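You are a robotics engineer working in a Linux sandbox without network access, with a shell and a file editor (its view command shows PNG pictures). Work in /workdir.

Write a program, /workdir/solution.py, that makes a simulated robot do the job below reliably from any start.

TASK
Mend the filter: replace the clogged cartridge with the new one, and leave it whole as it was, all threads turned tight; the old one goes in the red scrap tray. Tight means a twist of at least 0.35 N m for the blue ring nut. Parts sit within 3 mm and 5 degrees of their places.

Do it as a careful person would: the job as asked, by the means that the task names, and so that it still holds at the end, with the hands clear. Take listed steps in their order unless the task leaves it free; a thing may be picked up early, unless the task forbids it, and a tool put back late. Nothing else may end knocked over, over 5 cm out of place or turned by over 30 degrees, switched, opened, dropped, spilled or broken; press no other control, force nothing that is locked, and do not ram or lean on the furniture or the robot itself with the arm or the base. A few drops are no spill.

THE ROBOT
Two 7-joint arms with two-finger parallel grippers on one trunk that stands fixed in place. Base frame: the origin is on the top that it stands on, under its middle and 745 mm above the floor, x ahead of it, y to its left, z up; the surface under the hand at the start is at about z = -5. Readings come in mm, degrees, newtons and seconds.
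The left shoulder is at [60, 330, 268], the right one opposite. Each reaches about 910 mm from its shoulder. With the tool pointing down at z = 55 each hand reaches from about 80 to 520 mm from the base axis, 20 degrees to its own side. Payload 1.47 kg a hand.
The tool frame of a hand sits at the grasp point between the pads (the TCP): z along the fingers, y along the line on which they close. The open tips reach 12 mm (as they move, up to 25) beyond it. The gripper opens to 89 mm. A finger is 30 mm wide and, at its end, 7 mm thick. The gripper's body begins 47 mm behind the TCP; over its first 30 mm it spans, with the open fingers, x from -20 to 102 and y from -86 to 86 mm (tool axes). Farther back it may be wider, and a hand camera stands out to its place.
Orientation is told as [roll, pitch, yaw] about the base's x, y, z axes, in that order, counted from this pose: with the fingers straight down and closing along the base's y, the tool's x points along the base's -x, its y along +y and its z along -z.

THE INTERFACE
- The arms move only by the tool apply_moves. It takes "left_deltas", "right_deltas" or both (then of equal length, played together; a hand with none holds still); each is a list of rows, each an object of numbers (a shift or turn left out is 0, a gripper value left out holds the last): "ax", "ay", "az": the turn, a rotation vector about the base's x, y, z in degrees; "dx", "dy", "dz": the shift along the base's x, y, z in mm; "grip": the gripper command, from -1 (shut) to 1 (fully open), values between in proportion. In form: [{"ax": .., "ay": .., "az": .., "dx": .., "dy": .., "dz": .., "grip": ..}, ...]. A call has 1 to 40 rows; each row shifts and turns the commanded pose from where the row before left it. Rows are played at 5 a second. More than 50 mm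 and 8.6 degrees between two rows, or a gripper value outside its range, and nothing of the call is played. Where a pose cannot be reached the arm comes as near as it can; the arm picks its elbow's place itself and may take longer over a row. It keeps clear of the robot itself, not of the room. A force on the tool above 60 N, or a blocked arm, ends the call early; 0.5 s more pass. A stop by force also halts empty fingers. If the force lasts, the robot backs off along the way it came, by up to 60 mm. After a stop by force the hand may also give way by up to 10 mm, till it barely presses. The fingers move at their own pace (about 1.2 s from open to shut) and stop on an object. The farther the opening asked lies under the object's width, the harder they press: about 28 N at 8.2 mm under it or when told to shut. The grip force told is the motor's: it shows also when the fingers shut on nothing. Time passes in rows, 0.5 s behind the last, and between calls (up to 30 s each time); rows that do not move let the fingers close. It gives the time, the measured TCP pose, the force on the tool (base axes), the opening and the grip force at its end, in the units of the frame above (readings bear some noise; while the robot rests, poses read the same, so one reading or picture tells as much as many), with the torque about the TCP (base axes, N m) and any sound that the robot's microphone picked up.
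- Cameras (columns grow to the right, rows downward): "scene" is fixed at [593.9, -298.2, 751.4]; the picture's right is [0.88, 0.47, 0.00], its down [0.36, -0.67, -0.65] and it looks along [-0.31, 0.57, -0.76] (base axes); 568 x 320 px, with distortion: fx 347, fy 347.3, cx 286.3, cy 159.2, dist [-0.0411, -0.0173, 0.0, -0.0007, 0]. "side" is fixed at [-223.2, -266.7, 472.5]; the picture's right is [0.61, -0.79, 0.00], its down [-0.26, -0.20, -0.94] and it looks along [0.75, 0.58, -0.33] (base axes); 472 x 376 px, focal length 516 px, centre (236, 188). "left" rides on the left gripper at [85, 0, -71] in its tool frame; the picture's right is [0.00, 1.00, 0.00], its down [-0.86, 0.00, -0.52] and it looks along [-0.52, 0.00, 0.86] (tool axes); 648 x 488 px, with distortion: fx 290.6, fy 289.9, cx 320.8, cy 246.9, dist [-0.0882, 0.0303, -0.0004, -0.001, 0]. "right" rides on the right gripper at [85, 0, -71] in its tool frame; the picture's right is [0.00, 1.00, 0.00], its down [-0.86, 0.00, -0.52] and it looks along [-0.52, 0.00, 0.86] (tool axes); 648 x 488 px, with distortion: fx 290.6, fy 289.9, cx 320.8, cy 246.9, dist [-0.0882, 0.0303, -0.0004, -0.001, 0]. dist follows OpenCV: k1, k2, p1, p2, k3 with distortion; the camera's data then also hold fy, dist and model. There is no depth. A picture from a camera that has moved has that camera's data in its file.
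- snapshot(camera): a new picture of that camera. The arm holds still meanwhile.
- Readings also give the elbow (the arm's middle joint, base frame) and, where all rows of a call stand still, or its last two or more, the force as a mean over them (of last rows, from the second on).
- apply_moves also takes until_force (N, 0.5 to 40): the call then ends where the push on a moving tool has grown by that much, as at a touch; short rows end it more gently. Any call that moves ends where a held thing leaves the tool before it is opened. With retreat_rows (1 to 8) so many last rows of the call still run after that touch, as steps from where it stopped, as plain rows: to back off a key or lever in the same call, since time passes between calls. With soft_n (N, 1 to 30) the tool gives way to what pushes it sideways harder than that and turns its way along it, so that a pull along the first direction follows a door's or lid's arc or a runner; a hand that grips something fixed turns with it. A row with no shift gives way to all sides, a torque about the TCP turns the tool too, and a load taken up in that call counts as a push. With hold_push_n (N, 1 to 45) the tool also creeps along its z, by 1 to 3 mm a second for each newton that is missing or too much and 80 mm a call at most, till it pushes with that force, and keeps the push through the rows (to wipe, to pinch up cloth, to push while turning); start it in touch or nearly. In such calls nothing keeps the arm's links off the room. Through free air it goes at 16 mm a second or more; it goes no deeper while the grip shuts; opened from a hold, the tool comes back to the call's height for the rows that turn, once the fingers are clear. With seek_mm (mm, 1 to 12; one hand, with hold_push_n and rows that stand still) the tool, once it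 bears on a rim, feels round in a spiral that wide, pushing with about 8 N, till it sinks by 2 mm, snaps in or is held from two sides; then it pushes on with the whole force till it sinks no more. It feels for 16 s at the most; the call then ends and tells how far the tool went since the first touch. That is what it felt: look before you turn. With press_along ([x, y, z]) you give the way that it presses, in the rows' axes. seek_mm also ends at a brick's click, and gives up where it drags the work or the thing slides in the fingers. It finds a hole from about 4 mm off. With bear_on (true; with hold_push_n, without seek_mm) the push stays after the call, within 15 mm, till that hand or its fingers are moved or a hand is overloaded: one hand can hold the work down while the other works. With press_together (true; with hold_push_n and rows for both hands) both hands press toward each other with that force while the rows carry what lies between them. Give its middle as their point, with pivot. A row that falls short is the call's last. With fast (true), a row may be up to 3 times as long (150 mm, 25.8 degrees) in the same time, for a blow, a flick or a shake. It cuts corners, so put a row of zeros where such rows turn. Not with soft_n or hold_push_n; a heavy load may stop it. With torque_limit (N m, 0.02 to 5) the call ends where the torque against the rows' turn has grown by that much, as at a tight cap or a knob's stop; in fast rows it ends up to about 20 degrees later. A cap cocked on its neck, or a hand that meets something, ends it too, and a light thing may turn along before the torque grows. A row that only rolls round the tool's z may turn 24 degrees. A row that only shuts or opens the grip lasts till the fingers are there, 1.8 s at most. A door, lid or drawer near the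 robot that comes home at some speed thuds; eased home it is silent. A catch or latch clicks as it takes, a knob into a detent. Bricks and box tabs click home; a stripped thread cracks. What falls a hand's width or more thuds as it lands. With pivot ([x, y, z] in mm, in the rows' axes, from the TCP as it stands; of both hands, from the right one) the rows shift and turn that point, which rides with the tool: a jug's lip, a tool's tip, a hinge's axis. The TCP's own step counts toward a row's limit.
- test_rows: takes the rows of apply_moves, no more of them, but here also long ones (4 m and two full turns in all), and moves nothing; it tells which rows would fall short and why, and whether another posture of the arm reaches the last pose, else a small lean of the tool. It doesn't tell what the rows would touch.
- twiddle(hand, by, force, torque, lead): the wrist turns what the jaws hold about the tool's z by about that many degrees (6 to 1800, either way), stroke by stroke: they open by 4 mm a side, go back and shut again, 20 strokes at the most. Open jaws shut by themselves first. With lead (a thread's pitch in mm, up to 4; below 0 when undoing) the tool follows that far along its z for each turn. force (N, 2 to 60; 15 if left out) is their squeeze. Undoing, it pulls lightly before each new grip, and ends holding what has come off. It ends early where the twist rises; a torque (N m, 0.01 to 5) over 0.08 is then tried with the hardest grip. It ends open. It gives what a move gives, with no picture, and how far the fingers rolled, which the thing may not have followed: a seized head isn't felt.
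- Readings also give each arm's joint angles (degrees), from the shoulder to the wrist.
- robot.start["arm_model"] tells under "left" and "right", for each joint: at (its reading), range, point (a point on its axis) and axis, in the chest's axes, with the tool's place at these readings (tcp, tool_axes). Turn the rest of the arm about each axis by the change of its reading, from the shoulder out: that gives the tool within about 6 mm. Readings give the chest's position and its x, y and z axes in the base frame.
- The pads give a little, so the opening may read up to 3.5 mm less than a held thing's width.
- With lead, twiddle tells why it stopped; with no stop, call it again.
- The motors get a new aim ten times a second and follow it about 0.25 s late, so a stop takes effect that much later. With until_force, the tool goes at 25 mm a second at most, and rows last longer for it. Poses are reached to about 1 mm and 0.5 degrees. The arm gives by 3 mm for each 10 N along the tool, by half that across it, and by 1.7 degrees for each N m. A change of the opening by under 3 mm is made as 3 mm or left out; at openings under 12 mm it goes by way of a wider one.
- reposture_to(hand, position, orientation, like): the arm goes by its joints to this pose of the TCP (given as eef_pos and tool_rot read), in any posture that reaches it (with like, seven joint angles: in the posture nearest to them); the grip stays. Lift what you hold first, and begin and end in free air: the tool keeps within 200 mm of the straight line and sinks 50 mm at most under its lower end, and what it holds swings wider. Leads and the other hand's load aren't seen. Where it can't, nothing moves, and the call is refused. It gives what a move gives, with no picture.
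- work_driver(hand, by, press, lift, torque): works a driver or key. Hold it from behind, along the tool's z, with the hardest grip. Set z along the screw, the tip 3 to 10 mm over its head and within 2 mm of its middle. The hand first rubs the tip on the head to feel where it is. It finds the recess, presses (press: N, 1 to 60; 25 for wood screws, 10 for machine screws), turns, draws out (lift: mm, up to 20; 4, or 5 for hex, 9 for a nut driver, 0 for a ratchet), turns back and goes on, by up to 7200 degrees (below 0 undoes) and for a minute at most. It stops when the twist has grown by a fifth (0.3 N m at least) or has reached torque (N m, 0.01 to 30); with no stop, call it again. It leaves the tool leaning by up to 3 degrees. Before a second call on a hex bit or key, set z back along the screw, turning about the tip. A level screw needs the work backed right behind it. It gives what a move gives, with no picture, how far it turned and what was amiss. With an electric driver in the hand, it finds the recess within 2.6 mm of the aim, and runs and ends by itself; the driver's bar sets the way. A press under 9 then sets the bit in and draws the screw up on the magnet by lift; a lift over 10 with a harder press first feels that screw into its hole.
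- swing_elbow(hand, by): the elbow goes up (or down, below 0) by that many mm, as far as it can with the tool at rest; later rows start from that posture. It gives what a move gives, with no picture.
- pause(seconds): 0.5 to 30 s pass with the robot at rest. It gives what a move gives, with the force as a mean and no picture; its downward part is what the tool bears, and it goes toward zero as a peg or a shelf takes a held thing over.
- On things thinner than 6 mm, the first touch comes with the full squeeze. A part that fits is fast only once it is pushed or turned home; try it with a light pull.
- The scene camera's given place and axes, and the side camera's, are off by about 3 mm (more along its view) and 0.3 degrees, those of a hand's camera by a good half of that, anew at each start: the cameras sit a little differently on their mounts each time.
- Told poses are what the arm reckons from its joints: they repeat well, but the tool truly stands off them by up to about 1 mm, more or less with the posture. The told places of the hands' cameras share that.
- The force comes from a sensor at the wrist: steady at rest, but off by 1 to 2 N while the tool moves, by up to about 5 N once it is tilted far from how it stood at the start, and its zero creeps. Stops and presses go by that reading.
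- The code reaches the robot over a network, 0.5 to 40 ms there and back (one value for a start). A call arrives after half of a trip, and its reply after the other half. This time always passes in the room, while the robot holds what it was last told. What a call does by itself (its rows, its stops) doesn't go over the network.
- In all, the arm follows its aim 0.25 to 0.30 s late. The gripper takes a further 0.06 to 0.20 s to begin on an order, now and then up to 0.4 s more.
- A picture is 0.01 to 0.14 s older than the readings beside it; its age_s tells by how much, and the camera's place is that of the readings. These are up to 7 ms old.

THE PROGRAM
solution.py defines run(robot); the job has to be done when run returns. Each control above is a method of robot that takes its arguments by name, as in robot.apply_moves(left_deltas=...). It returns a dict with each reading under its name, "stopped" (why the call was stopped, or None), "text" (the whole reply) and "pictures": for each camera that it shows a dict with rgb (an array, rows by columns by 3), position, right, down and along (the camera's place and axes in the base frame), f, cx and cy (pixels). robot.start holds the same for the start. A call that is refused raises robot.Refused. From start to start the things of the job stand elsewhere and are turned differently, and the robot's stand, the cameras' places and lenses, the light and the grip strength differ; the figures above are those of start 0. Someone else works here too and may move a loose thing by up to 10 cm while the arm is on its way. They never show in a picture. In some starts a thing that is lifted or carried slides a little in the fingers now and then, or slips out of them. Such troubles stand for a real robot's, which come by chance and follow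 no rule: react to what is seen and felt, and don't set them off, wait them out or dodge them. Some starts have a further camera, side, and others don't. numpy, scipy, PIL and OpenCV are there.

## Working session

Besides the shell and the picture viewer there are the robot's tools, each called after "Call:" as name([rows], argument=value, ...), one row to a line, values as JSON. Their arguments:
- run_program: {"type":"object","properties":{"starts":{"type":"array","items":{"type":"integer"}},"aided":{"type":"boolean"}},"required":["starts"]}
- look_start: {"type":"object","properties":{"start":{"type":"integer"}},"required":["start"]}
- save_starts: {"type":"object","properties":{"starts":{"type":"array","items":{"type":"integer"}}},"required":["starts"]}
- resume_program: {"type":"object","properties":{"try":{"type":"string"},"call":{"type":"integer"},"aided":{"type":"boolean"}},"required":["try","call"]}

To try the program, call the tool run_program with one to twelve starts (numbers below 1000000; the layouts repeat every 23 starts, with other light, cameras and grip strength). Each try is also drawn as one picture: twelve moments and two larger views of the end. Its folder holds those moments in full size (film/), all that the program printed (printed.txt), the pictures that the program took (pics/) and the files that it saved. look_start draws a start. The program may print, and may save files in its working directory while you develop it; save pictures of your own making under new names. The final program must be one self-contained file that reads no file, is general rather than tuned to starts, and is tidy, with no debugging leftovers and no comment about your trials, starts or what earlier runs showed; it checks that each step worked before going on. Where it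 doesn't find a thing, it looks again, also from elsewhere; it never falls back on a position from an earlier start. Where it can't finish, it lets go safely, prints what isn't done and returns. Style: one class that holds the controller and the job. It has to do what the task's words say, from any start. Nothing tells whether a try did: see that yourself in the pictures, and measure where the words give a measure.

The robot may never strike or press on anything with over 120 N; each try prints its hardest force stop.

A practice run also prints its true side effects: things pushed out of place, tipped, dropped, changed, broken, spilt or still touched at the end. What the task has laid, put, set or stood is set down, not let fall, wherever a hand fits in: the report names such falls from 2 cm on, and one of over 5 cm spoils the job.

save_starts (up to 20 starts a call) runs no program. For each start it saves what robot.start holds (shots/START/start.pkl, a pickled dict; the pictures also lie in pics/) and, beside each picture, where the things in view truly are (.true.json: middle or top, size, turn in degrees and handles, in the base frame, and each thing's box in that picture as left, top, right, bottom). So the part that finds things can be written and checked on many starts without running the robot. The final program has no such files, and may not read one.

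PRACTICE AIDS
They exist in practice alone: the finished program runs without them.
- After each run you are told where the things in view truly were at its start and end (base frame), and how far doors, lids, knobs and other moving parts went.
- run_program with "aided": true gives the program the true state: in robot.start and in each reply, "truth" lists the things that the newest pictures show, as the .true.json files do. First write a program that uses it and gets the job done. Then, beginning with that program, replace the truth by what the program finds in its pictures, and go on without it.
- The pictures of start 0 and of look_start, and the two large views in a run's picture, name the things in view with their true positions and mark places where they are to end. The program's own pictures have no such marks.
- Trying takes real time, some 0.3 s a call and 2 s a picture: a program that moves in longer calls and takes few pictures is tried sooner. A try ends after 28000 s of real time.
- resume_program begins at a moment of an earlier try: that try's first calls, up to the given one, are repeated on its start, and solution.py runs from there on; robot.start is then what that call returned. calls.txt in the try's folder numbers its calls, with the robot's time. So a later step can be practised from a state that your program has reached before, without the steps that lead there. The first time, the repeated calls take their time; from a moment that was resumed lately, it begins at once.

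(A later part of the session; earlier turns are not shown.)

```bash
cd /workdir && sed -n 740,1020p src/b_job.py
```

```text
        self.travel(self.aim[:3], self.aim[5], HANDOVER[2] + 80)
        self.travel(HANDOVER, yaw_for(HANDOVER, 90), HANDOVER[2] + 80)
        self.send_helper("in")
        for pile in list(self.astray):
            self.find_on(pile, OLD)
        self.grasp(self.pile_with(OLD))
        if self.load != (OLD,):
            self.lift(75, step=5)

    def plate_corner(self):
        """The place on the filter's plate, near a front corner, that lies toward the right arm."""
        neck = self.places[NECK].origin
        centre = neck * LEVEL + (self.table + PLATE[2] * self.size) * UP
        score, bearing = find_plate(self.views_of(neck, (-90, TEAM_WRIST)), centre, self.size)
        if score < 0.2:
            raise RuntimeError("the filter's plate cannot be made out")
        spokes = turn_of([0, 0, bearing]).apply(0.8 * self.size * PLATE * list(product((-1, 1), (-1, 1), [0])))
        return centre + spokes[np.argmax(spokes @ (unit(RIGHT_BASE - centre) - self.rear))]

    def lean_on(self, corner):
        """The right hand's position and angles with its fingertips on a corner, leaning out of the left arm's way."""
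        neck = self.places[NECK].origin
        yaws = bearing_of(corner - RIGHT_BASE) - np.arange(10, 51, 10)
        descent = rows_between(self.aim, np.array([*neck, *self.aim[3:]]), 30, 8)
        for yaw in sorted(yaws, key=lambda yaw: abs(yaw - bearing_of(neck - corner))):
            angles = [0, -32, yaw]
            position = corner + turn_of(angles).apply([11, 0, tip_length(0)])
            rows = self.helper_rows(position + 30 * unit(LEFT_BASE - corner), angles)
            test = self.robot.test_rows(right_deltas=rows + [{}] * len(descent), left_deltas=[{}] * len(rows) + descent)
            if "fall short" not in test["text"]:
                return position, angles
        raise RuntimeError("the filter's plate is out of reach")

    def steady_filter(self):
        """Press the shut right fingers on the filter's plate, so that the filter cannot turn."""
        corner = self.plate_corner()
        outward = bearing_of(corner - RIGHT_BASE)
        self.reposture("right", back_from(corner), [0, -32, outward - 25], [outward, -20, 0, 80, 0, 75, -150])
        self.helper = "plate"
        self.grip(0, "right")
        position, angles = self.lean_on(corner)
        rows = self.helper_rows(position + 15 * UP, angles) + [row(-2 * UP)] * 12
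        if self.play(rows, "right", until_force=6) or np.linalg.norm(self.read("eef_pos", "right") - position) > 12:
            raise RuntimeError("the right hand missed the filter's plate")
        if not self.play([{}] * 12, "right", hold_push_n=30, press_along=turn_of([0, 10, outward]).apply(-UP).tolist(), bear_on=True):
            raise RuntimeError(f"the right arm was {self.reading['stopped']}")

    # ---- Work on the filter

    def regrip_nut(self, wrist, rise):
        """Let go of the nut, wind the wrist to about this angle, and grip the nut as if it stood at this rise."""
        width = PARTS[NUT].width * self.size
        height = self.places[NECK].origin[2] + rise + PARTS[NUT].tips * self.size + tip_length(width)
        centre = self.read("eef_pos") * LEVEL + height * UP
        self.grip(width + 14)
        self.roll(30 * round((wrist - self.wrist()) / 30), settle=False)
        self.move(self.aim[:3] + (centre - self.read("eef_pos")) * [0.7, 0.7, 1], step=5, settle=False)
        if abs(self.grip(0) - width) > 3:
            self.grip(OPEN)
            raise RuntimeError("the fingers missed the ring nut")

    def nut_comes_off(self):
        """Pull lightly on the gripped nut, and lift it off if it is free."""
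        height = self.read("eef_pos")[2]
        free = self.lift(8, step=1.5, until_force=5) and self.force()[2] > -4 and self.read("eef_pos")[2] > height + 5
        if free:
            self.lade((NUT,))
        self.lift(45 if free else height - self.aim[2], step=10)
        return free

    def unscrew(self):
        """Turn the gripped nut until it lifts off. While it is stiff, pressing on it keeps the filter from turning."""
        rise, stiff = self.rise_of(self.held_pose()), True
        self.unload()
        self.tight = False
        for _ in range(14):
            if rise > PARTS[NUT].seated and self.nut_comes_off():
                return
            if stiff:
                self.bear_down(20)
                self.roll(45, turn=3, torque_limit=1.5)
                self.bear_down(0)
            self.regrip_nut(-135, rise + 0.7)
            stiff = not self.roll(270, turn=12, torque_limit=0.25)
            rise += 1.5 * (rise < 5.5 and not stiff)
        raise RuntimeError("the ring nut does not come off")

    def pull_tight(self):
        """Turn the nut on in small steps, until it bears twice the twist asked or the pads must be slipping.

        Return the highest twist that it bore, or zero if it runs freely again.
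        """
        if self.wrist() < 30:
            self.regrip_nut(135, 0)
        twists = [0.0]
        for _ in range(50):
            self.roll(-1 if twists[-1] > TIGHT else -2)
            readings = [self.reading] + [self.robot.pause(seconds=0.5) for _ in range(2)]
            least, twist, _ = sorted(reading["left_torque"][2] for reading in readings)
            twists.append(twist)
            if least > 2 * TIGHT:
                break
            if len(twists) > 6 and max(twists[-6:]) < 0.12:
                return 0.0
        return max(twists)

    def tighten(self):
        """Run the nut down its thread and pull it tight, while the right hand holds the filter."""
        self.steady_filter()
        self.grasp(self.pile_with(NECK))
        self.unload()
        limit, borne = 0.15, 0.0
        for _ in range(20):
            self.regrip_nut(135, 0)
            self.bear_down(6)
            if self.move(self.aim[:3] - UP, self.aim[3:] - 180 * UP, torque_limit=limit):
                limit = 0.15
            else:
                limit, borne = limit + 0.07, self.pull_tight()
            if borne > TIGHT:
                break
        self.tight, self.places[NUT] = borne > 1.2 * TIGHT, self.places[NECK]
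        self.bear_down(0)
        self.grip(self.read("finger_gap") + 16)
        self.lift(60, step=15, settle=False)
        if not self.tight:
            raise RuntimeError(f"the ring nut bore no more than {borne:.2f} N m")

    def press_home(self):
        """Push the gripped part down, with up to 50 N, until it bears on its seat; then let go of it."""
        rise, step = self.rise_of(self.held_pose()), 4
        while self.force()[2] < 47:
            self.move(self.aim[:3] - step * UP + 0.5 * self.force() * LEVEL, step=4)
            before, rise, push = rise, self.rise_of(self.held_pose()), self.force()[2]
            if rise < -12:
                raise RuntimeError(f"nothing bears the {self.load[0]}")
            if before - rise < 0.25 * step and rise < 1.5 and push > 10:
                break
            step = min(max(rise + 2, 4), (52 - push) / STIFFNESS, 15 if before - rise > 0.6 * step else 5)
        self.bear_down(0)
        self.release()

    def stir(self):
        """Bear lightly on the load and move it in a small circle, so that it slips into an opening close by."""
        ring = circle(3, -4, 2.2)[0]
        path = np.vstack([0 * UP, -4 * UP, ring, ring[0], -4 * UP])
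        through = self.play([row(shift) for shift in np.diff(path, axis=0)])
        self.aim = np.array([*(self.aim[:3] + path[-1]), *self.aim[3:]]) if through else self.measured()
        self.check_load()

    def fit(self):
        """Put the load on the filter: feel for the opening, then press or screw it home."""
        name, below = self.load[-1], self.pile_with(NECK)
        expected = self.places[below[0]]
        score, seen = search(top_shape(below), [expected], self.views_of(expected.origin, WRISTS[:1]), 6)
        if score < SEEN[below[0]] or apart(seen.origin, expected.origin) > 2:
            self.locate(below)
        self.recheck_hold()
        seat, yaw, lever = self.places[NECK].origin, self.aim[5], SHAPES[name][0].low * self.size
        mouth, inside = PARTS[name].mouth * self.size, PARTS[name].inside * self.size
        self.travel(seat, yaw)
        error = self.steer(seat + (mouth + 14) * UP, yaw, lever)
        for probe in PROBES:
            point = seat + turn_of([0, 0, yaw]).apply([*probe, 0])
            for rise in (9, 6):
                error = self.steer(point - error + (mouth + rise) * UP, yaw, lever)
            self.lift(-mouth - 8, step=2, until_force=3.5)
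            if self.rise_of(self.held_pose()) > inside - 2 and name not in CARTRIDGES:
                self.stir()
                self.lift(-self.rise_of(self.held_pose()) - 2, step=2, until_force=3.5)
            if self.rise_of(self.held_pose()) < inside:
                return self.release() if name == NUT else self.press_home()
        self.lift_off()
        self.park()
        raise RuntimeError(f"the {name} does not go on the filter")

    # ---- The job

    def prepare(self):
        """Put the right arm aside and bring the left one into its working posture."""
        self.move_helper(self.read("eef_pos", "right") * LEVEL + 420 * UP, self.read("tool_rot", "right"))
        self.rest_helper()
        self.straighten()

    def deliver(self):
        """Bring the load where it belongs now."""
        if not self.square:
            self.right_up()
        elif self.load == (OLD,):
            self.scrap()
        elif OLD in self.load:
            self.hand_over()
        elif self.scrapped and not self.astray and self.ready_for(self.load[-1]):
            self.fit()
        else:
            self.park()

    def assemble(self):
        """See how the last part sits on the filter, and go on from there."""
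        mounted = self.pile_with(NECK)
        self.locate(mounted)
        name = next((name for name in ASSEMBLY if not self.sits(name)), NUT)
        if self.sits(name) and self.tight:
            self.done = self.check_scrap()
        elif not self.ready_for(name):
            self.take(mounted)
        elif self.tight or not self.sits(name, PARTS[name].inside * self.size):
            self.take(self.pile_with(name))
        elif name == NUT:
            self.tighten()
        else:
            self.grasp(mounted)
            self.press_home()

    def advance(self):
        """Do the next step of the job, as things stand."""
        fallen = [name for name, pose in self.places.items() if pose.axis[2] < 1 and name != OLD]
        if self.tray is None:
            self.prepare()
            self.survey()
        elif self.helper_holds() and OLD in self.places and not self.load:
            self.take_from_helper()
        elif self.helper_holds() and OLD in self.places:
            self.send_helper("aside")
            self.park()
        elif self.helper != "rest":
            self.dismiss_helper()
        elif self.load:
            self.deliver()
        elif self.astray:
            self.recover(next(iter(self.astray)))
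        elif fallen or not self.scrapped:
            self.take(self.pile_with(fallen[0] if fallen else OLD))
        else:
            self.assemble()

    def give_up(self):
        """Set down what the hands hold, draw back, and tell what is not done."""
        with suppress(RuntimeError, self.robot.Refused):
            if self.helper == "plate":
                self.dismiss_helper()
            elif self.load and self.helper != "in":
                self.park()
        for hand in ("left", "right"):
            with suppress(self.robot.Refused):
                if self.read("grasp_force", hand) > 10 and self.read("finger_gap", hand) > 3:
                    self.play([row(-12 * UP)] * 40, hand, until_force=4)
                    self.grip(OPEN, hand)
                self.play([row(max(0, 300 - self.read("eef_pos", hand)[2]) / 15 * UP)] * 15, hand)
        undone = [f"the {name} is not seated" for name in ASSEMBLY if NECK not in self.places or not self.sits(name)]
        undone += ["the ring nut is not tight"] * (not self.tight)
        undone += ["the clogged cartridge is not in the scrap tray"] * (not self.scrapped)
        print("Not done:", "; ".join(undone) or "the last check")

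    def mend(self):
        setbacks = 0
        for _ in range(MAX_STEPS):
            try:
                if not self.load and self.read("grasp_force") > 10:
                    self.grip(self.read("finger_gap") + 20)
                self.advance()
                if self.done:
                    self.lift(120)
                    print("The filter is mended.")
                    return
            except (RuntimeError, self.robot.Refused) as trouble:
                print("Setback:", trouble)
                setbacks += 1
                if setbacks > MAX_SETBACKS:
                    break
        self.give_up()


def run(robot):
    FilterMender(robot).mend()
```

```bash
cd /workdir && cat src/a_vision.py; cat dev/tail.py
```

```text
"""Replace the clogged cartridge of the limescale filter and screw the filter tight again.

The left hand does the work. It finds each part with its own camera, by fitting the outline of a
model made of stacked drums. The right hand holds the old cartridge when other parts stick on it,
and the filter while the nut is tightened. Lengths are in mm, angles in degrees and forces in newtons.
"""
from collections import namedtuple
from contextlib import suppress
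from itertools import chain, islice, product

import cv2
import numpy as np
from scipy.optimize import least_squares
from scipy.spatial.transform import Rotation

Drum = namedtuple("Drum", "radius low high paint bore", defaults=(0.0,))
Part = namedtuple("Part", "tips width waist girth side mouth inside seated")
Pose = namedtuple("Pose", "origin axis size")
View = namedtuple("View", "position axes lens slopes grain paints clear")
Outline = namedtuple("Outline", "edge tangent patch paint")
Miss = namedtuple("Miss", "hand waist")

UP = np.array([0.0, 0.0, 1.0])
LEVEL = np.array([1.0, 1.0, 0.0])

# The parts at nominal size, with heights counted from the rim of the neck of the assembled filter.
# A pile is a tuple of parts that sit on one another, the top one first.
NUT, DOME, SEAL, OLD, NEW, NECK = "ring nut", "dome", "seal disc", "clogged cartridge", "new cartridge", "filter"
CARTRIDGES = (OLD, NEW)
ASSEMBLY = (NEW, SEAL, DOME, NUT)
SHAPES = {
    NUT: (Drum(26.2, -9, 8, "blue", 22.5), Drum(26.2, 8, 12.2, "blue", 17.2)),
    DOME: (Drum(21.8, 4, 7.4, "white", 13), Drum(16.5, 7.4, 34, "white")),
    SEAL: (Drum(21.8, 0, 3.8, "black", 7.5), Drum(11.5, 3.8, 18, "black", 7.5)),
    OLD: (Drum(17, -84, -6, "brown"), Drum(17.4, -6, -0.8, None), Drum(6.9, -0.8, 26, None)),
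    NEW: (Drum(17, -84, -6, "white"), Drum(17.4, -6, -0.8, "green"), Drum(6.9, -0.8, 26, "green")),
    NECK: (Drum(21.7, -15.5, 0, "blue", 19),),
}
# tips, width: where the fingertips go when they come from above, and how wide the part is there.
# waist, girth: the same for a grip from the side. side: how far it leans when it lies on its side.
# mouth, inside, seated: its height over its seat where it meets the part below, has gone in, and looks seated.
PARTS = {
    NUT: Part(tips=-5.5, width=52.5, waist=1.5, girth=52.5, side=90, mouth=45, inside=11, seated=4),
    DOME: Part(tips=12, width=32, waist=5.7, girth=43, side=101, mouth=22, inside=11, seated=4),
    SEAL: Part(tips=6.5, width=23.2, waist=2, girth=43, side=126, mouth=26, inside=23.5, seated=4),
    OLD: Part(tips=3, width=14, waist=-38, girth=34.5, side=90, mouth=84, inside=81, seated=8),
    NEW: Part(tips=3, width=14, waist=-38, girth=34.5, side=90, mouth=84, inside=81, seated=8),
}
PLATE = np.array([75.0, 55.0, 8.0])  # a top corner of the filter's base plate, from the middle of its foot
SEEN = {NUT: 0.33, DOME: 0.33, SEAL: 0.22, OLD: 0.18, NEW: 0.28, NECK: 0.3}  # the likeness from which a part counts as seen


def unit(vector):
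    return vector / np.maximum(np.linalg.norm(vector, axis=-1, keepdims=True), 1e-9)


def ramp(value, low, high):
    return np.clip((value - low) / (high - low), 0, 1)


def apart(points, other):
    """The level distance."""
    return np.linalg.norm((points - other)[..., :2], axis=-1)


def turn_of(angles):
    return Rotation.from_euler("xyz", angles, degrees=True)


def best_first(found):
    return sorted(found, key=lambda item: -item[0])


def grid(reach, step):
    """A level square of points around the origin."""
    ticks = np.arange(-round(reach / step), round(reach / step) + 1) * step
    return np.stack(np.meshgrid(ticks, ticks, [0.0]), -1)[:, :, 0]


def shape_of(pile, lifted=(), lift=0.0):
    """The drums of a pile, some of its parts lifted; what is sunk in the filter is left out."""
    drums = []
    for name in pile:
        floor = -7 if NECK in pile and name in CARTRIDGES else -np.inf
        rise = lift if name in lifted else 0
        drums += [drum._replace(low=max(drum.low + rise, floor), high=drum.high + rise)
                  for drum in SHAPES[name] if drum.high + rise > floor + 2]
    return drums


def top_shape(pile, nut_rise=0.0):
    """The drums by which a pile is found. On the filter, only the top part counts, and the dome inside the nut."""
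    top = pile[:2] if pile[:2] == (NUT, DOME) else pile[:1]
    return shape_of((*top, NECK), (DOME,), -nut_rise)[:-1] if NECK in pile[1:] else shape_of(pile)


def shifted(pose, shift):
    return pose._replace(origin=pose.origin + shift)


def waist_of(pile, pose):
    return pose.origin + PARTS[pile[-1]].waist * pose.size * pose.axis


def resting(pile, point, axis, size):
    """The pose of a pile that rests on the level of a point, with its waist over it."""
    sag = max(drum.radius * np.hypot(*axis[:2]) - end * axis[2] for drum in shape_of(pile) for end in (drum.low, drum.high))
    return Pose(point + size * (sag * UP - PARTS[pile[-1]].waist * axis * LEVEL), axis, size)


def foot_of(pile, pose):
    """The point under a pile's waist, at the level of its lowest edge."""
    return pose.origin - resting(pile, 0 * UP, pose.axis, pose.size).origin


def resting_axes(pile):
    """The ways that a pile's axis may point once it has fallen on a level surface."""
    slender = pile[-1] in CARTRIDGES
    lying = [turn_of([0, PARTS[pile[-1]].side, yaw]).apply(UP) for yaw in range(0, 360, 15 if slender else 30)]
    return lying + ([UP] if slender else [UP, -UP])


def make_view(picture):
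    """The camera model, the edge maps and the paint maps of a picture."""
    image = cv2.GaussianBlur(picture["rgb"].astype(np.float32), (0, 0), 0.8)
    slopes = [cv2.Sobel(image, cv2.CV_32F, i, 1 - i, scale=1 / 8) for i in (1, 0)]
    doubled = ((slopes[0] + 1j * slopes[1]) ** 2).sum(2)
    doubled /= np.abs(doubled) + 60
    grain = cv2.GaussianBlur(np.dstack([doubled.real, doubled.imag]), (0, 0), 1.0)
    red, green, blue = cv2.split(image)
    value = image.max(2)
    tint = (value - image.min(2)) / (value + 15)
    warmth = (red - blue) / (red + 15)
    hue = (green - blue) / (np.abs(red - blue) + 15)
    paints = {
        "blue": ramp((blue - red) / (blue + 15), 0.12, 0.3) * ramp((blue - green) / (blue + 15), 0.0, 0.1),
        "green": ramp((green - np.maximum(red, blue)) / (green + 15), 0.05, 0.18),
        "red": ramp((red - green) / (red + 15), 0.25, 0.75) * ramp(hue, 0.36, 0.26),
        "white": ramp(tint, 0.38, 0.22) * ramp(value, 60, 100),
        "black": ramp(tint, 0.4, 0.25) * ramp(value, 135, 95),
        "wood": np.maximum(ramp(warmth, -0.06, 0.0) * ramp(value, 50, 70), ramp(image.min(2), 200, 220)),
        "brown": ramp(warmth, 0.2, 0.42) * ramp(hue, 0.0, 0.25) * ramp(hue, 0.8, 0.62),
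    }
    lens = (picture["f"], picture.get("fy", picture["f"]), picture["cx"], picture["cy"], *picture.get("dist", [0] * 5))
    axes = np.array([picture["right"], picture["down"], picture["along"]], float)
    return View(np.array(picture["position"], float), axes, lens, slopes, grain, paints, np.ones_like(value))


def remount(view, mount):
    """The view with its camera shifted and turned on its mount, along its own axes."""
    turn = Rotation.from_rotvec(mount[3:], degrees=True).as_matrix()
    return view._replace(position=view.position + mount[:3] @ view.axes, axes=turn.T @ view.axes)


def project(view, points):
    fx, fy, cx, cy, k1, k2, p1, p2, k3 = view.lens
    local = (points - view.position) @ view.axes.T
    depth = np.maximum(local[..., 2], 1.0)
    x, y = local[..., 0] / depth, local[..., 1] / depth
    r2 = np.minimum(x * x + y * y, 2.5)
    radial = 1 + r2 * (k1 + r2 * (k2 + r2 * k3))
    return np.stack([fx * (x * radial + 2 * p1 * x * y + p2 * (r2 + 2 * x * x)) + cx,
                     fy * (y * radial + 2 * p2 * x * y + p1 * (r2 + 2 * y * y)) + cy], -1)


def sample(image, pixels):
    """The image's values at an array of pixels with two leading axes; zero outside it."""
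    return cv2.remap(image, np.clip(pixels, -9, 9999).astype(np.float32), None, cv2.INTER_LINEAR)


def hide(view, bodies):
    """The view without the pixels that these convex bodies cover."""
    clear = view.clear.copy()
    for corners in bodies:
        cv2.fillConvexPoly(clear, cv2.convexHull(np.round(project(view, corners)).astype(np.int32)), 0)
    return view._replace(clear=clear)


def circle(radius, height, spacing):
    """Points on a level circle, and its tangents there."""
    angle = np.linspace(0, 2 * np.pi, max(6, int(2 * np.pi * radius / spacing)), endpoint=False)
    spoke = np.stack([np.cos(angle), np.sin(angle), 0 * angle], 1)
    return radius * spoke + height * UP, np.cross(UP, spoke)


def frame_of(axis, toward):
    side = unit(np.cross(axis, toward + np.array([1e-3, 2e-3, 3e-3])))
    return np.array([np.cross(side, axis), side, axis])


def bodies_of(shape, pose, margin):
    """Points around each drum of a shape."""
    return [pose.origin + pose.size * np.vstack([circle(drum.radius + margin, height, 6)[0] for height in (
        drum.low - margin, drum.high + margin)]) @ frame_of(pose.axis, 0) for drum in shape]


def in_sight(shape, points, eye):
    """Which points no drum hides from the eye, all in the shape's own frame."""
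    ray = eye - points
    a, b, c = (ray[:, :2] ** 2).sum(1) + 1e-9, (ray * points)[:, :2].sum(1), (points[:, :2] ** 2).sum(1)
    free = np.ones(len(points), bool)
    for drum in shape:
        root = np.sqrt(np.maximum(b * b - a * (c - (drum.radius - 0.3) ** 2), 0))
        ends = (np.array([[drum.low + 0.3], [drum.high - 0.3]]) - points[:, 2]) / (ray[:, 2] + 1e-9)
        span = np.array([np.maximum((-b - root) / a, ends.min(0)).clip(0), np.minimum((root - b) / a, ends.max(0))])
        free &= (span[1] <= span[0]) | (a * span ** 2 + 2 * b * span + c < (drum.bore + 0.3) ** 2).all(0)
    return free


def outline(shape, pose, eye, spacing):
    """The points on edges and on painted faces that the eye sees, as offsets from the origin."""
    frame = frame_of(pose.axis, eye - pose.origin)
    eye = frame @ (eye - pose.origin) / pose.size
    edges, patches, paints = [], [np.zeros((0, 3))], []
    rims = [(radius, end, drum.paint) for drum in shape for end in (drum.low, drum.high)
            for radius in (drum.radius, drum.bore) if radius]
    edges += [circle(*rim[:2], spacing) for rim in rims if rims.count(rim) == 1]
    for drum in shape:
        heights = np.arange(drum.low + spacing / 2, drum.high, spacing)
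        near = drum.radius / max(eye[0], drum.radius)
        for sign in (-1, 1):
            flank = drum.radius * np.array([near, sign * np.sqrt(1 - near ** 2), 0])
            edges.append((flank + heights[:, None] * UP, np.tile(UP, (len(heights), 1))))
        if drum.paint:
            belts = np.linspace(drum.low, drum.high, 3 + int((drum.high - drum.low) / (5 * spacing)))[1:-1]
            rings = [(drum.radius, height) for height in belts]
            rings += [(max(drum.radius - 3, (drum.radius + drum.bore) / 2), end) for end in (drum.low, drum.high)]
            patches.append(np.vstack([circle(*ring, 2 * spacing)[0] for ring in rings]))
            paints += [drum.paint] * len(patches[-1])
    edge, tangent = (np.vstack(column) for column in zip(*edges))
    patch = np.vstack(patches)
    seen, shown = in_sight(shape, edge, eye), in_sight(shape, patch, eye)
    return Outline(pose.size * edge[seen] @ frame, tangent[seen] @ frame,
                   pose.size * patch[shown] @ frame, np.array(paints)[shown])


def normals(view, points, tangents):
    along = unit(project(view, points + 0.2 * tangents) - project(view, points))
    return along[:, ::-1] * [1, -1]


def likeness(shape, pose, view, shifts=np.zeros((1, 3)), spacing=3.0):
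    """How well, from 0 to 1, edges and paint agree with the shape, for each shift of its pose.

    Edges count only as far as they agree in all directions, so that a straight border scores little.
    """
    def weighted(values, pixels):
        weights = sample(view.clear, pixels)
        return values * weights / np.maximum(weights.sum(1, keepdims=True), 0.3 * weights.shape[1])

    line = outline(shape, pose, view.position, spacing)
    origins = (pose.origin + shifts)[:, None]
    nx, ny = normals(view, pose.origin + line.edge, line.tangent).T
    doubled = np.stack([nx * nx - ny * ny, 2 * nx * ny], 1)
    pixels = project(view, origins + line.edge)
    support = weighted(np.einsum("spk,pk->sp", sample(view.grain, pixels), doubled), pixels)
    balanced = support.sum(1).clip(0) ** 2 - ((support @ doubled) ** 2).sum(1)
    score = np.sqrt(balanced.clip(0) / (1 - (doubled.mean(0) ** 2).sum()))
    for paint in set(line.paint):
        pixels = project(view, origins + line.patch[line.paint == paint])
        score *= weighted(sample(view.paints[paint], pixels), pixels).sum(1) ** (1 / len(set(line.paint)))
    return score


def search(shape, guesses, views, reach, keep=8):
    """The best (likeness, pose) among the guessed poses, each shifted level by up to reach."""
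    def best(pose, shifts, spacing):
        scores = np.mean([likeness(shape, pose, view, shifts, spacing) for view in views], 0)
        return scores.max(), shifted(pose, shifts[scores.argmax()])

    cells, coarse, fine = (grid(*span).reshape(-1, 3) for span in ((reach, 80), (min(reach, 40), 3), (2.5, 0.5)))
    found = best_first(best(shifted(pose, cell), coarse, 6.0) for pose in guesses for cell in cells)
    return best_first(best(pose, fine, 3.0) for _, pose in found[:keep])[0]


def nearest_edges(view, pixels, across, reach):
    """For each pixel, a strong edge close by along its normal, and the weight of that edge."""
    steps = np.arange(-reach - 1, reach + 1.1, 0.25)
    spots = pixels[:, None] + steps[:, None] * across[:, None]
    slope = sum(sample(view.slopes[i], spots) * across[:, i, None, None] for i in (0, 1))
    strength = cv2.GaussianBlur(np.linalg.norm(slope, axis=2), (9, 1), 1.5)
    peaks = strength[:, 1:-1] * (strength[:, 1:-1] > np.maximum(strength[:, :-2], strength[:, 2:]))
    pick = np.arange(len(pixels)), (np.sqrt(peaks) * np.exp(-(steps[1:-1] / reach) ** 2)).argmax(1)
    return spots[:, 1:-1][pick], ramp(peaks[pick], 2, 16) * sample(view.clear, pixels[None])[0]


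def refine(shape, pose, views, shift, lean=(0, 0, 0), growth=0.0, slack=0.0):
    """Fit the pose to the edges in the views; return it and a correction of the camera's mount.

    shift, lean, growth and slack tell how far its origin, axis and size and the mount may be off.
    """
    def unpack(values):
        change = np.zeros(len(spread))
        change[spread > 0] = values * spread[spread > 0]
        return change[:3], Rotation.from_rotvec(change[3:6], degrees=True).as_matrix(), 1 + change[6], change[7:]

    def pixels_of(values):
        offset, turn, scale, mount = unpack(values)
        return [project(remount(view, mount), pose.origin + offset + scale * line.edge @ turn.T)
                for view, line in zip(views, lines)]

    def misfit(values, goals, reach):
        errors = np.concatenate([((pixels - goal) * across).sum(1) * weight for pixels, across, (goal, weight)
                                 in zip(pixels_of(values), acrosses, goals)])
        return np.concatenate([np.sign(errors) * np.sqrt(np.log1p((errors / (0.3 * reach)) ** 2)), values])

    spread = np.array([*shift, *lean, growth] + [slack] * 3 + [slack / 10] * 3, float)
    lines = [outline(shape, pose, view.position, 2.0) for view in views]
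    acrosses = [normals(view, pose.origin + line.edge, line.tangent) for view, line in zip(views, lines)]
    values = np.zeros((spread > 0).sum())
    for reach in (5, 3, 2, 2):
        goals = [nearest_edges(*each, reach) for each in zip(views, pixels_of(values), acrosses)]
        values = least_squares(misfit, values, args=(goals, reach), max_nfev=25).x
    offset, turn, scale, mount = unpack(values)
    return Pose(pose.origin + offset, turn @ pose.axis, pose.size * scale), mount


def measure(shape, pose, views, rises, reach):
    """The (likeness, pose) of a shape that stands about as guessed, but higher or lower or to one side."""
    _, pose = search(shape, [shifted(pose, rise * UP) for rise in rises], views, reach)
    pose, _ = refine(shape, pose, views, (5, 5, 5), (0, 0, 0) if pose.axis[2] == 1 else (5, 5, 5))
    return min(likeness(shape, pose, view)[0] for view in views), pose


def make_out(pile, guesses, views):
    """Each (likeness, pose) that a fallen pile may have near the guesses; it may lie aslant on something."""
    def swung(pose, turn):
        axis = unit(pose.axis + np.radians(turn) @ frame_of(pose.axis, 0))
        return Pose(waist_of(pile, pose) - PARTS[pile[-1]].waist * pose.size * axis, axis, pose.size)

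    def climb(pose):
        for step in (14, 14, 8, 4):
            tries = [shifted(swung(pose, turn), rise * step * UP) for turn in grid(step, step).reshape(-1, 3) for rise in (-0.4, 0, 0.4)]
            _, pose = search(shape, tries, views, 6, keep=4)
        return measure(shape, pose._replace(axis=UP) if pose.axis[2] > 0.993 else pose, views, [0], 3)

    shape = shape_of(pile)
    starts = best_first(search(shape, [guess], views, 40) for guess in guesses)
    return [climb(pose) for _, pose in starts[:6]]


def find_plate(views, centre, size):
    """The (likeness, bearing) of the long sides of the filter's base plate, whose top has this middle."""
    corners = size * PLATE * [(1, 1, 0), (-1, 1, 0), (-1, -1, 0), (1, -1, 0), (1, 1, 0)]
    edge = np.vstack([np.linspace(a, b, 30) for a, b in zip(corners, corners[1:])])
    tangent = np.repeat(unit(np.diff(corners, axis=0)), 30, 0)

    def support(view, turn):
        points = centre + turn.apply(edge)
        nx, ny = normals(view, points, turn.apply(tangent)).T
        pixels = project(view, points + grid(4, 1).reshape(-1, 1, 3))
        agreement = (sample(view.grain, pixels) * np.stack([nx * nx - ny * ny, 2 * nx * ny], 1)).sum(2)
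        return (agreement * sample(view.clear, pixels)).mean(1).max()

    return max((np.mean([support(view, turn_of([0, 0, bearing])) for view in views]), bearing) for bearing in range(180))


def find_tray(view, centre):
    """The middle of the red tray in the level plane through centre, or None."""
    step = 3
    plane = centre + grid(480, step)
    red = sample(view.paints["red"] * view.clear, project(view, plane))
    squares = []
    for level in (0.2, 0.35, 0.5, 0.65, 0.8):
        mask = cv2.morphologyEx((red > level).astype(np.uint8), cv2.MORPH_OPEN, np.ones((3, 3)))
        for contour in cv2.findContours(mask, cv2.RETR_EXTERNAL, cv2.CHAIN_APPROX_SIMPLE)[0]:
            middle, sides, _ = cv2.minAreaRect(contour)
            if 110 < step * min(sides) and step * max(sides) < 220:
                fill = (cv2.contourArea(contour) + cv2.contourArea(cv2.convexHull(contour))) / 2 / max(sides) ** 2
                squares.append((fill, plane[0, 0] + step * np.array([*middle, 0])))
    fill, middle = max(squares, key=lambda item: item[0], default=(0, None))
    return middle if fill > 0.6 else None


def room_map(view, centre, hidden):
    """Points of the level plane through centre, and how far around each the table looks bare.

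    What the hand and its load cover counts as bare if hidden is 1, and as taken if it is 0.
    """
    step = 2
    plane = centre + grid(480, step)
    contrast = np.sqrt(sum(slope ** 2 for slope in view.slopes).sum(2))
    plain = (contrast < 20) * view.paints["wood"] * view.clear + hidden * (1 - view.clear)
    _, labels, stats, _ = cv2.connectedComponentsWithStats((sample(plain, project(view, plane)) < 0.6).astype(np.uint8))
    bare = (labels == 0) | (stats[labels, cv2.CC_STAT_AREA] < 30)
    room = step * cv2.distanceTransform(bare.astype(np.uint8), cv2.DIST_L2, 5)
    _, labels, stats, _ = cv2.connectedComponentsWithStats((room > 20).astype(np.uint8))
    return plane, room * (stats[labels, cv2.CC_STAT_AREA] * step ** 2 > 170 ** 2)


# ================= dev only =================
import pickle, sys, traceback
np.set_printoptions(precision=2, suppress=True, linewidth=250)
LOG = open('log.txt', 'w')
def log(*a): print(*[round(float(x), 2) if isinstance(x, (float, np.floating)) else x for x in a], file=LOG, flush=True)
TN = {NUT: 'blue ring nut', DOME: 'white filter dome', SEAL: 'black seal disc', OLD: 'clogged cartridge', NEW: 'new cartridge', NECK: 'limescale filter', 'tray': 'red scrap tray', 'spares': 'spares tray', 'leaf': 'limescale filter leaflet'}
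def callers():
    return '/'.join(f.name for f in traceback.extract_stack() if hasattr(FilterMender, f.name) and f.name not in ('mend', 'advance', 'play', 'move', 'look', 'note', '__call__', '__init__'))
class Tap:
    def __init__(s, robot): s.r = robot; s.start = robot.start; s.Refused = robot.Refused; s.n = 0; s.shots = []; s.T = {}; s.job = None
    def __getattr__(s, name):
        def call(**kw):
            s.n += 1
            if s.n > 1300: raise SystemError('too long')
            r = getattr(s.r, name)(**kw)
            if name == 'snapshot':
                c = kw['camera']; q = dict(r['pictures'][c]); q['rgb'] = cv2.imencode('.jpg', q['rgb'][..., ::-1], [cv2.IMWRITE_JPEG_QUALITY, 97, cv2.IMWRITE_JPEG_SAMPLING_FACTOR, cv2.IMWRITE_JPEG_SAMPLING_FACTOR_444])[1]
                j = s.job
                s.shots.append(dict(tag=callers(), n=s.n, cam=c, pic=q, truth=r.get('truth'), read={k: v for k, v in j.reading.items() if k.startswith(('left', 'right', 'time'))},
                                    mount=j.mount, size=j.size, table=j.table, load=j.load, hold=j.hold and tuple(j.hold), places={k: tuple(v) for k, v in j.places.items()}, astray=dict(j.astray)))
                for t in r.get('truth') or []:
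                    if t['name'] in TN.values():
                        d = [int(x) for x in (*t['centre'][:2], *t['foot_top_z'], t['yaw'], t['tilt'])]
                        if s.T.get(t['name']) != d: log('      true', t['name'], d)
                        s.T[t['name']] = d
            elif name == 'test_rows':
                if 'short' in r['text']: log(f'#{s.n}', callers(), r['text'][:150])
            else:
                h = 'right' if 'right_deltas' in kw or kw.get('hand') == 'right' else 'left'
                extra = [l[:110] for l in r['text'].split('\n') if l and not l.startswith(('left_', 'right_', 'chest', 'time')) and 'joints allow' not in l]
                log(f'#{s.n}', callers(), h[0], 't%.0f' % r['time'], r[h + '_eef_pos'], r[h + '_tool_rot'], 'F', [round(x, 1) for x in r.get(h + '_mean force', r[h + '_wrist_force'])], 'T', r[h + '_torque'][2], 'gap', r[h + '_finger_gap'], 'j357 %.0f %.0f %.0f' % tuple(r[h + '_joint angles'][2::2]), *extra)
            return r
        return call
_measure, _make_out, _refine = measure, make_out, refine
def measure(shape, pose, views, rises, reach):
    r = _measure(shape, pose, views, rises, reach)
    if len(rises) > 1: log('   measure', r[0], r[1].origin, r[1].axis if r[1].axis[2] < 1 else '', 'moved', r[1].origin - pose.origin)
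    return r
def make_out(pile, guesses, views):
    r = _make_out(pile, guesses, views)
    log('   make_out', pile, *[(round(float(a), 2), waist_of(pile, p).round(), p.axis) for a, p in best_first(r)[:5:2]]); return r
def refine(shape, pose, views, *a, **k):
    p, m = _refine(shape, pose, views, *a, **k)
    if len(views) > 2: log('   refine', p.origin, p.size, m, np.array([likeness(shape, p, remount(v, m))[0] for v in views]))
    return p, m
_print = print
def print(*a, **k):
    if 'file' in k: return _print(*a, **k)
    log('  * PRINT', *a)
    if (not QUIET or a[0] != 'Setback:') and a not in SAID: _print(*[str(x)[:90] for x in a])
    SAID.append(a)
    if SAID.count(a) > 7: raise SystemError('repeated')
SAID = []
QUIET = False
class Dev(FilterMender):
    def advance(s):
        log('== load', s.load, 'mounted', NECK in s.places and [(n[:4], round(float(s.rise_of(s.places[n])), 1)) for n in s.pile_with(NECK)[:-1]], 'astray', list(s.astray)); return super().advance()
    def recheck_hold(s):
        h = s.hold; super().recheck_hold(); log('  * hold', s.hold.origin - h.origin, s.hold.axis)
    def feel_height(s):
        t = s.table; super().feel_height(); log('  * feel', t, s.table)
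    def release(s):
        p = s.held_pose(); log('  * release', s.load, p.origin, p.axis, 'sag', p.origin[2] - resting(s.load, s.table * UP, p.axis, s.size).origin[2]); super().release()
    def press_home(s):
        log('  * press', s.load, s.rise_of(s.held_pose())); super().press_home()
    def tighten(s):
        log('  * tighten', s.rise_of(s.places[NUT])); super().tighten()
    def pull_tight(s):
        b = super().pull_tight(); log('  * borne', b); return b
    def straighten(s):
        log('  * straighten', s.read('joint angles')); super().straighten()
    def recover(s, pile):
        super().recover(pile); p = s.places[pile[-1]]; log('  * recovered', s.pile_with(pile[-1]), waist_of(pile, p), p.axis, 'true', s.robot.T.get(TN[pile[-1]]))
def run(robot):
    tap = Tap(robot); tap.job = Dev(tap)
    try: tap.job.mend()
    except Exception as e: log(traceback.format_exc()); print('EXC', repr(e))
    finally: pickle.dump(tap.shots, open('shots.pkl', 'wb'))
```

```bash
cd /workdir && ls runs | tail -20; grep -n "lift_off" runs/040_start58/log.txt | head -30 | cut -c1-250; cat dev/L.sh dev/ev.sh dev/ed.py
```

```text
038_start31
038_start34
038_start37
038_start38
038_start39
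038_start41
038_start45
039_start38
039_start45
040_start38
040_start45
040_start46
040_start48
040_start52
040_start53
040_start58
040_start59
040_start63
040_start65
041_start58
103:#94 take/lift_off/lift l t184 [359.4, 195.6, 163.1] [-0.1, -0.3, 65.8] F [0.2, 0.1, -0.4] T -0.01 gap 31.6 j357 -14 -7 -84
104:#95 take/lift_off/lift l t186 [359.2, 195.2, 202.6] [-0.1, -0.3, 65.8] F [0.0, 0.3, -0.7] T -0.02 gap 31.6 j357 -14 -8 -83
L () 
{ 
    awk -v a=$2 -v b=$3 '/^#/{n=substr($1,2)+0} n>=a&&n<=b' runs/$1/log.txt | sed -E 's/stopped in row [0-9]+ \((left|right) hand\): the/STOP/; s/ on the tool changed by as much.*//; s/, /,/g; s/  +/ /g' | cut -c1-${4:-165}
}
L "$@"
# ev.sh RUN [regex] [n] [skip]: compact events
grep -h -E "${2:-INJECT|PRINT|recovered|EXC|Error}" /workdir/runs/$1/log.txt | sed -E "s/array//g; s/clogged cartridge/old/g; s/new cartridge/new/g; s/seal disc/seal/g; s/ring nut/nut/g; s/PRINT Setback:/!/; s/Not done.*/ND/; s/[(),'*]//g; s/([0-9]{2,})\.[0-9]*/\1/g; s/  +/ /g; s/\[ /[/g; s/ out of the fingers//" | uniq -c | sed -E 's/^ +1 //; s/^ +//' | tail -n +${4:-1} | head -${3:-40} | cut -c1-130
class Ed:
    def __init__(s,p): s.p=p; s.s=open(p).read()
    def rep(s,a,b,new):
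        i=s.s.index(a); j=s.s.index(b,i); s.s=s.s[:i]+new+s.s[j:]
    def sub(s,a,b):
        assert a in s.s, a
        s.s=s.s.replace(a,b)
    def save(s): open(s.p,'w').write(s.s)
```

```bash
cd /workdir && bash dev/L.sh 040_start58 92 125 200 | head -70; echo; cat dev/x6.py; cat runs/041_start58/log.txt | cut -c1-200 | head -60
```

```text
#92 take/grasp/close_on l t181 [359.6,195.8,146.9] [-0.1,-0.3,65.8] F [0.2,-0.2,0.4] T -0.01 gap 48.7 j357 -14 -7 -84
#93 take/grasp/close_on/grip l t183 [359.6,195.8,146.9] [-0.1,-0.3,65.8] F [0.1,-0.2,0.5] T 0.0 gap 31.6 j357 -14 -7 -84
#94 take/lift_off/lift l t184 [359.4,195.6,163.1] [-0.1,-0.3,65.8] F [0.2,0.1,-0.4] T -0.01 gap 31.6 j357 -14 -7 -84
#95 take/lift_off/lift l t186 [359.2,195.2,202.6] [-0.1,-0.3,65.8] F [0.0,0.3,-0.7] T -0.02 gap 31.6 j357 -14 -8 -83
 true black seal disc [359,195,165,183,-147,0]
 true white filter dome [359,195,169,200,-147,0]
 true clogged cartridge [359,195,85,190,-147,0]
== load ('dome','seal disc','clogged cartridge') mounted [] astray []
#97 deliver/hand_over/travel l t188 [358.9,195.3,278.7] [-0.2,-0.3,65.8] F [-0.3,0.1,-0.1] T -0.01 gap 31.6 j357 -13 -7 -83 heard: thud
#98 deliver/hand_over/travel l t193 [338.6,131.0,390.8] [0.2,-0.1,-110.6] F [-0.1,0.1,0.0] T -0.01 gap 31.6 j357 22 10 94
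 true black seal disc [457,182,-9,42,-65,89]
 true white filter dome [339,131,357,388,37,0]
 true clogged cartridge [489,199,-7,38,-70,88]
 * hold [0. 0. 0.] [ 0.01 -0. 1. ]
#100 deliver/hand_over/steer l t195 [338.5,131.3,427.5] [0.1,-0.6,-110.6] F [-0.0,-0.1,-0.2] T -0.02 gap 31.6 j357 21 10 95
#101 deliver/hand_over/send_helper/reposture r t201 [299.2,17.0,349.5] [133.9,90.0,23.6] F [-0.9,0.3,0.4] T -0.13 gap 88.8 j357 14 140 -137
#102 deliver/hand_over/send_helper/move_helper r t203 [299.3,17.2,350.9] [171.3,90.0,61.6] F [-0.8,-0.1,0.2] T -0.11 gap 88.8 j357 14 139 -137
#103 deliver/hand_over/send_helper/move_helper r t206 [340.2,129.7,349.6] [-159.8,90.0,89.8] F [-0.8,-0.1,-0.1] T -0.1 gap 88.8 j357 26 154 -152
#104 deliver/hand_over/grip r t208 [339.8,130.0,349.7] [-116.6,90.0,133.1] F [-0.9,0.1,0.1] T -0.14 gap 0.0 j357 26 154 -152
 * PRINT Setback: the right hand missed the old cartridge
== load ('dome','seal disc','clogged cartridge') mounted [] astray []
#105 dismiss_helper/grip r t210 [339.7,130.0,349.6] [-104.7,90.0,145.1] F [-0.9,0.1,0.1] T -0.15 gap 88.5 j357 26 154 -152
#106 dismiss_helper/send_helper/move_helper r t212 [298.9,16.9,349.8] [-93.4,90.0,156.9] F [-0.6,0.0,0.1] T -0.09 gap 88.8 j357 15 139 -136
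#107 dismiss_helper/send_helper/rest_helper/reposture r t218 [259.7,-420.0,419.9] [0.0,0.0,30.0] F [-0.5,0.2,-0.1] T -0.02 gap 88.5 j357 2 1 124
== load ('dome','seal disc','clogged cartridge') mounted [] astray []
#108 deliver/hand_over/travel l t220 [338.5,130.8,390.7] [0.1,-0.1,-110.6] F [0.0,0.4,0.1] T 0.0 gap 31.6 j357 22 10 94
 * hold [0. 0. 0.] [ 0.01 -0. 1. ]
#110 deliver/hand_over/steer l t221 [338.3,131.1,427.4] [0.1,-0.6,-110.6] F [-0.1,0.2,0.0] T -0.01 gap 31.6 j357 21 10 95
#111 deliver/hand_over/send_helper/reposture r t227 [299.0,17.3,350.0] [-73.6,90.0,176.3] F [-1.1,-0.1,0.0] T -0.14 gap 88.5 j357 15 140 -137
#112 deliver/hand_over/send_helper/move_helper r t230 [299.0,17.2,349.8] [-82.4,90.0,167.5] F [-0.9,0.1,0.1] T -0.12 gap 88.5 j357 15 140 -137
#113 deliver/hand_over/send_helper/move_helper r t232 [339.7,129.9,349.7] [-75.6,90.0,174.4] F [-0.6,0.3,0.1] T -0.08 gap 88.5 j357 27 153 -151
#114 deliver/hand_over/grip r t234 [339.7,129.8,349.5] [-72.4,90.0,177.6] F [-0.7,0.1,0.2] T -0.07 gap 0.0 j357 27 153 -151
 * PRINT Setback: the right hand missed the old cartridge
== load ('dome','seal disc','clogged cartridge') mounted [] astray []
#115 dismiss_helper/grip r t236 [339.7,129.8,349.4] [-68.7,90.0,-178.6] F [-0.6,0.1,0.2] T -0.07 gap 88.8 j357 27 153 -151
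#116 dismiss_helper/send_helper/move_helper r t239 [299.0,16.6,350.7] [-79.6,90.0,170.4] F [-0.9,0.2,-0.4] T -0.13 gap 88.8 j357 15 139 -136
#117 dismiss_helper/send_helper/rest_helper/reposture r t245 [259.6,-420.6,420.6] [0.0,-0.1,29.8] F [-0.6,0.2,0.2] T -0.01 gap 88.8 j357 2 1 124
== load ('dome','seal disc','clogged cartridge') mounted [] astray []
#118 deliver/hand_over/travel l t246 [338.5,131.1,390.8] [0.1,-0.1,-110.6] F [0.3,0.2,-0.2] T 0.0 gap 31.6 j357 22 10 94
 true white filter dome [338,131,357,388,37,0]
 * hold [0. 0. 0.] [ 0.01 -0. 1. ]
#120 deliver/hand_over/steer l t248 [338.3,131.5,427.7] [0.0,-0.6,-110.6] F [-0.1,-0.1,-0.2] T 0.0 gap 31.6 j357 22 10 94
#121 deliver/hand_over/send_helper/reposture r t254 [298.7,17.4,349.9] [-50.2,89.8,-160.3] F [-0.7,-0.1,0.5] T -0.09 gap 88.8 j357 14 140 -137
#122 deliver/hand_over/send_helper/move_helper r t256 [298.8,17.2,349.6] [-170.4,89.7,79.5] F [-1.0,-0.2,0.2] T -0.11 gap 88.8 j357 14 140 -137
#123 deliver/hand_over/send_helper/move_helper r t258 [339.9,129.6,349.5] [38.8,89.6,-71.3] F [-0.7,0.0,0.2] T -0.08 gap 88.8 j357 27 153 -152
#124 deliver/hand_over/grip r t260 [339.8,129.6,349.5] [40.3,89.6,-69.8] F [-0.6,0.1,0.1] T -0.1 gap 0.0 j357 27 153 -152
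 * PRINT Setback: the right hand missed the old cartridge
== load ('dome','seal disc','clogged cartridge') mounted [] astray []
#125 dismiss_helper/grip r t263 [339.8,129.5,349.4] [40.1,89.6,-70.0] F [-0.7,0.1,0.1] T -0.07 gap 88.5 j357 27 153 -152


def tr(s, w):
    T = {t['name']: t for t in s.robot.snapshot(camera='scene')['truth']}
    T.update({t['name']: t for t in s.robot.snapshot(camera='left')['truth']})
    _print(w, [(k[:5], t['foot_top_z'], t['tilt']) for k, t in T.items() if k[:5] in ('clogg', 'white', 'black')], s.force())
def mend(s):
    s.aim = s.measured()
    s.lift(16, step=4); tr(s, 'lift')
    s.reading = s.robot.pause(seconds=5); tr(s, 'pause')
    for _ in range(3):
        s.play([row(20 * UP), {}, row(-20 * UP), {}]); tr(s, 'jolt')
    s.play([row(40 * UP), {}, {}]); tr(s, 'jerk')
Dev.mend = mend
#1 lift l t184 [359.5, 195.6, 162.9] [-0.1, -0.3, 65.8] F [0.2, -0.0, -0.3] T -0.01 gap 31.6 j357 -14 -7 -84
      true new cartridge [211, 96, 0, 106, -154, 0]
      true black seal disc [359, 195, 126, 143, -147, 0]
      true white filter dome [359, 195, 130, 160, -147, 0]
      true blue ring nut [323, 336, -4, 17, -89, 0]
      true clogged cartridge [359, 195, 45, 151, -147, 0]
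      true limescale filter [359, 195, -4, 110, -146, 0]
      true limescale filter leaflet [443, 27, -4, 262, -146, 0]
      true spares tray [211, 96, -4, 12, -154, 0]
      true red scrap tray [483, 359, -4, 24, -159, 0]
#4  l t190 [359.5, 195.6, 163.0] [-0.1, -0.3, 65.8] F [0.2, -0.1, 0.0] T -0.02 gap 31.6 j357 -14 -7 -84
      true black seal disc [358, 195, 109, 128, -148, 1]
      true clogged cartridge [358, 195, 29, 135, -148, 0]
#7  l t191 [359.0, 195.5, 162.8] [-0.1, -0.3, 65.8] F [0.0, 0.0, 0.2] T -0.01 gap 31.6 j357 -16 -8 -83
      true white filter dome [359, 195, 129, 160, -147, 0]
#10  l t193 [359.5, 195.4, 162.3] [-0.1, -0.3, 65.8] F [0.1, 0.1, 0.0] T -0.01 gap 31.6 j357 -15 -8 -83
#13  l t194 [359.1, 195.5, 162.6] [-0.1, -0.3, 65.8] F [0.1, 0.0, 0.0] T -0.01 gap 31.6 j357 -15 -8 -83
#16  l t195 [359.2, 195.1, 202.6] [-0.1, -0.3, 65.8] F [-0.1, 0.4, 0.5] T -0.02 gap 31.6 j357 -14 -8 -83
      true white filter dome [359, 195, 169, 200, -147, 0]
```

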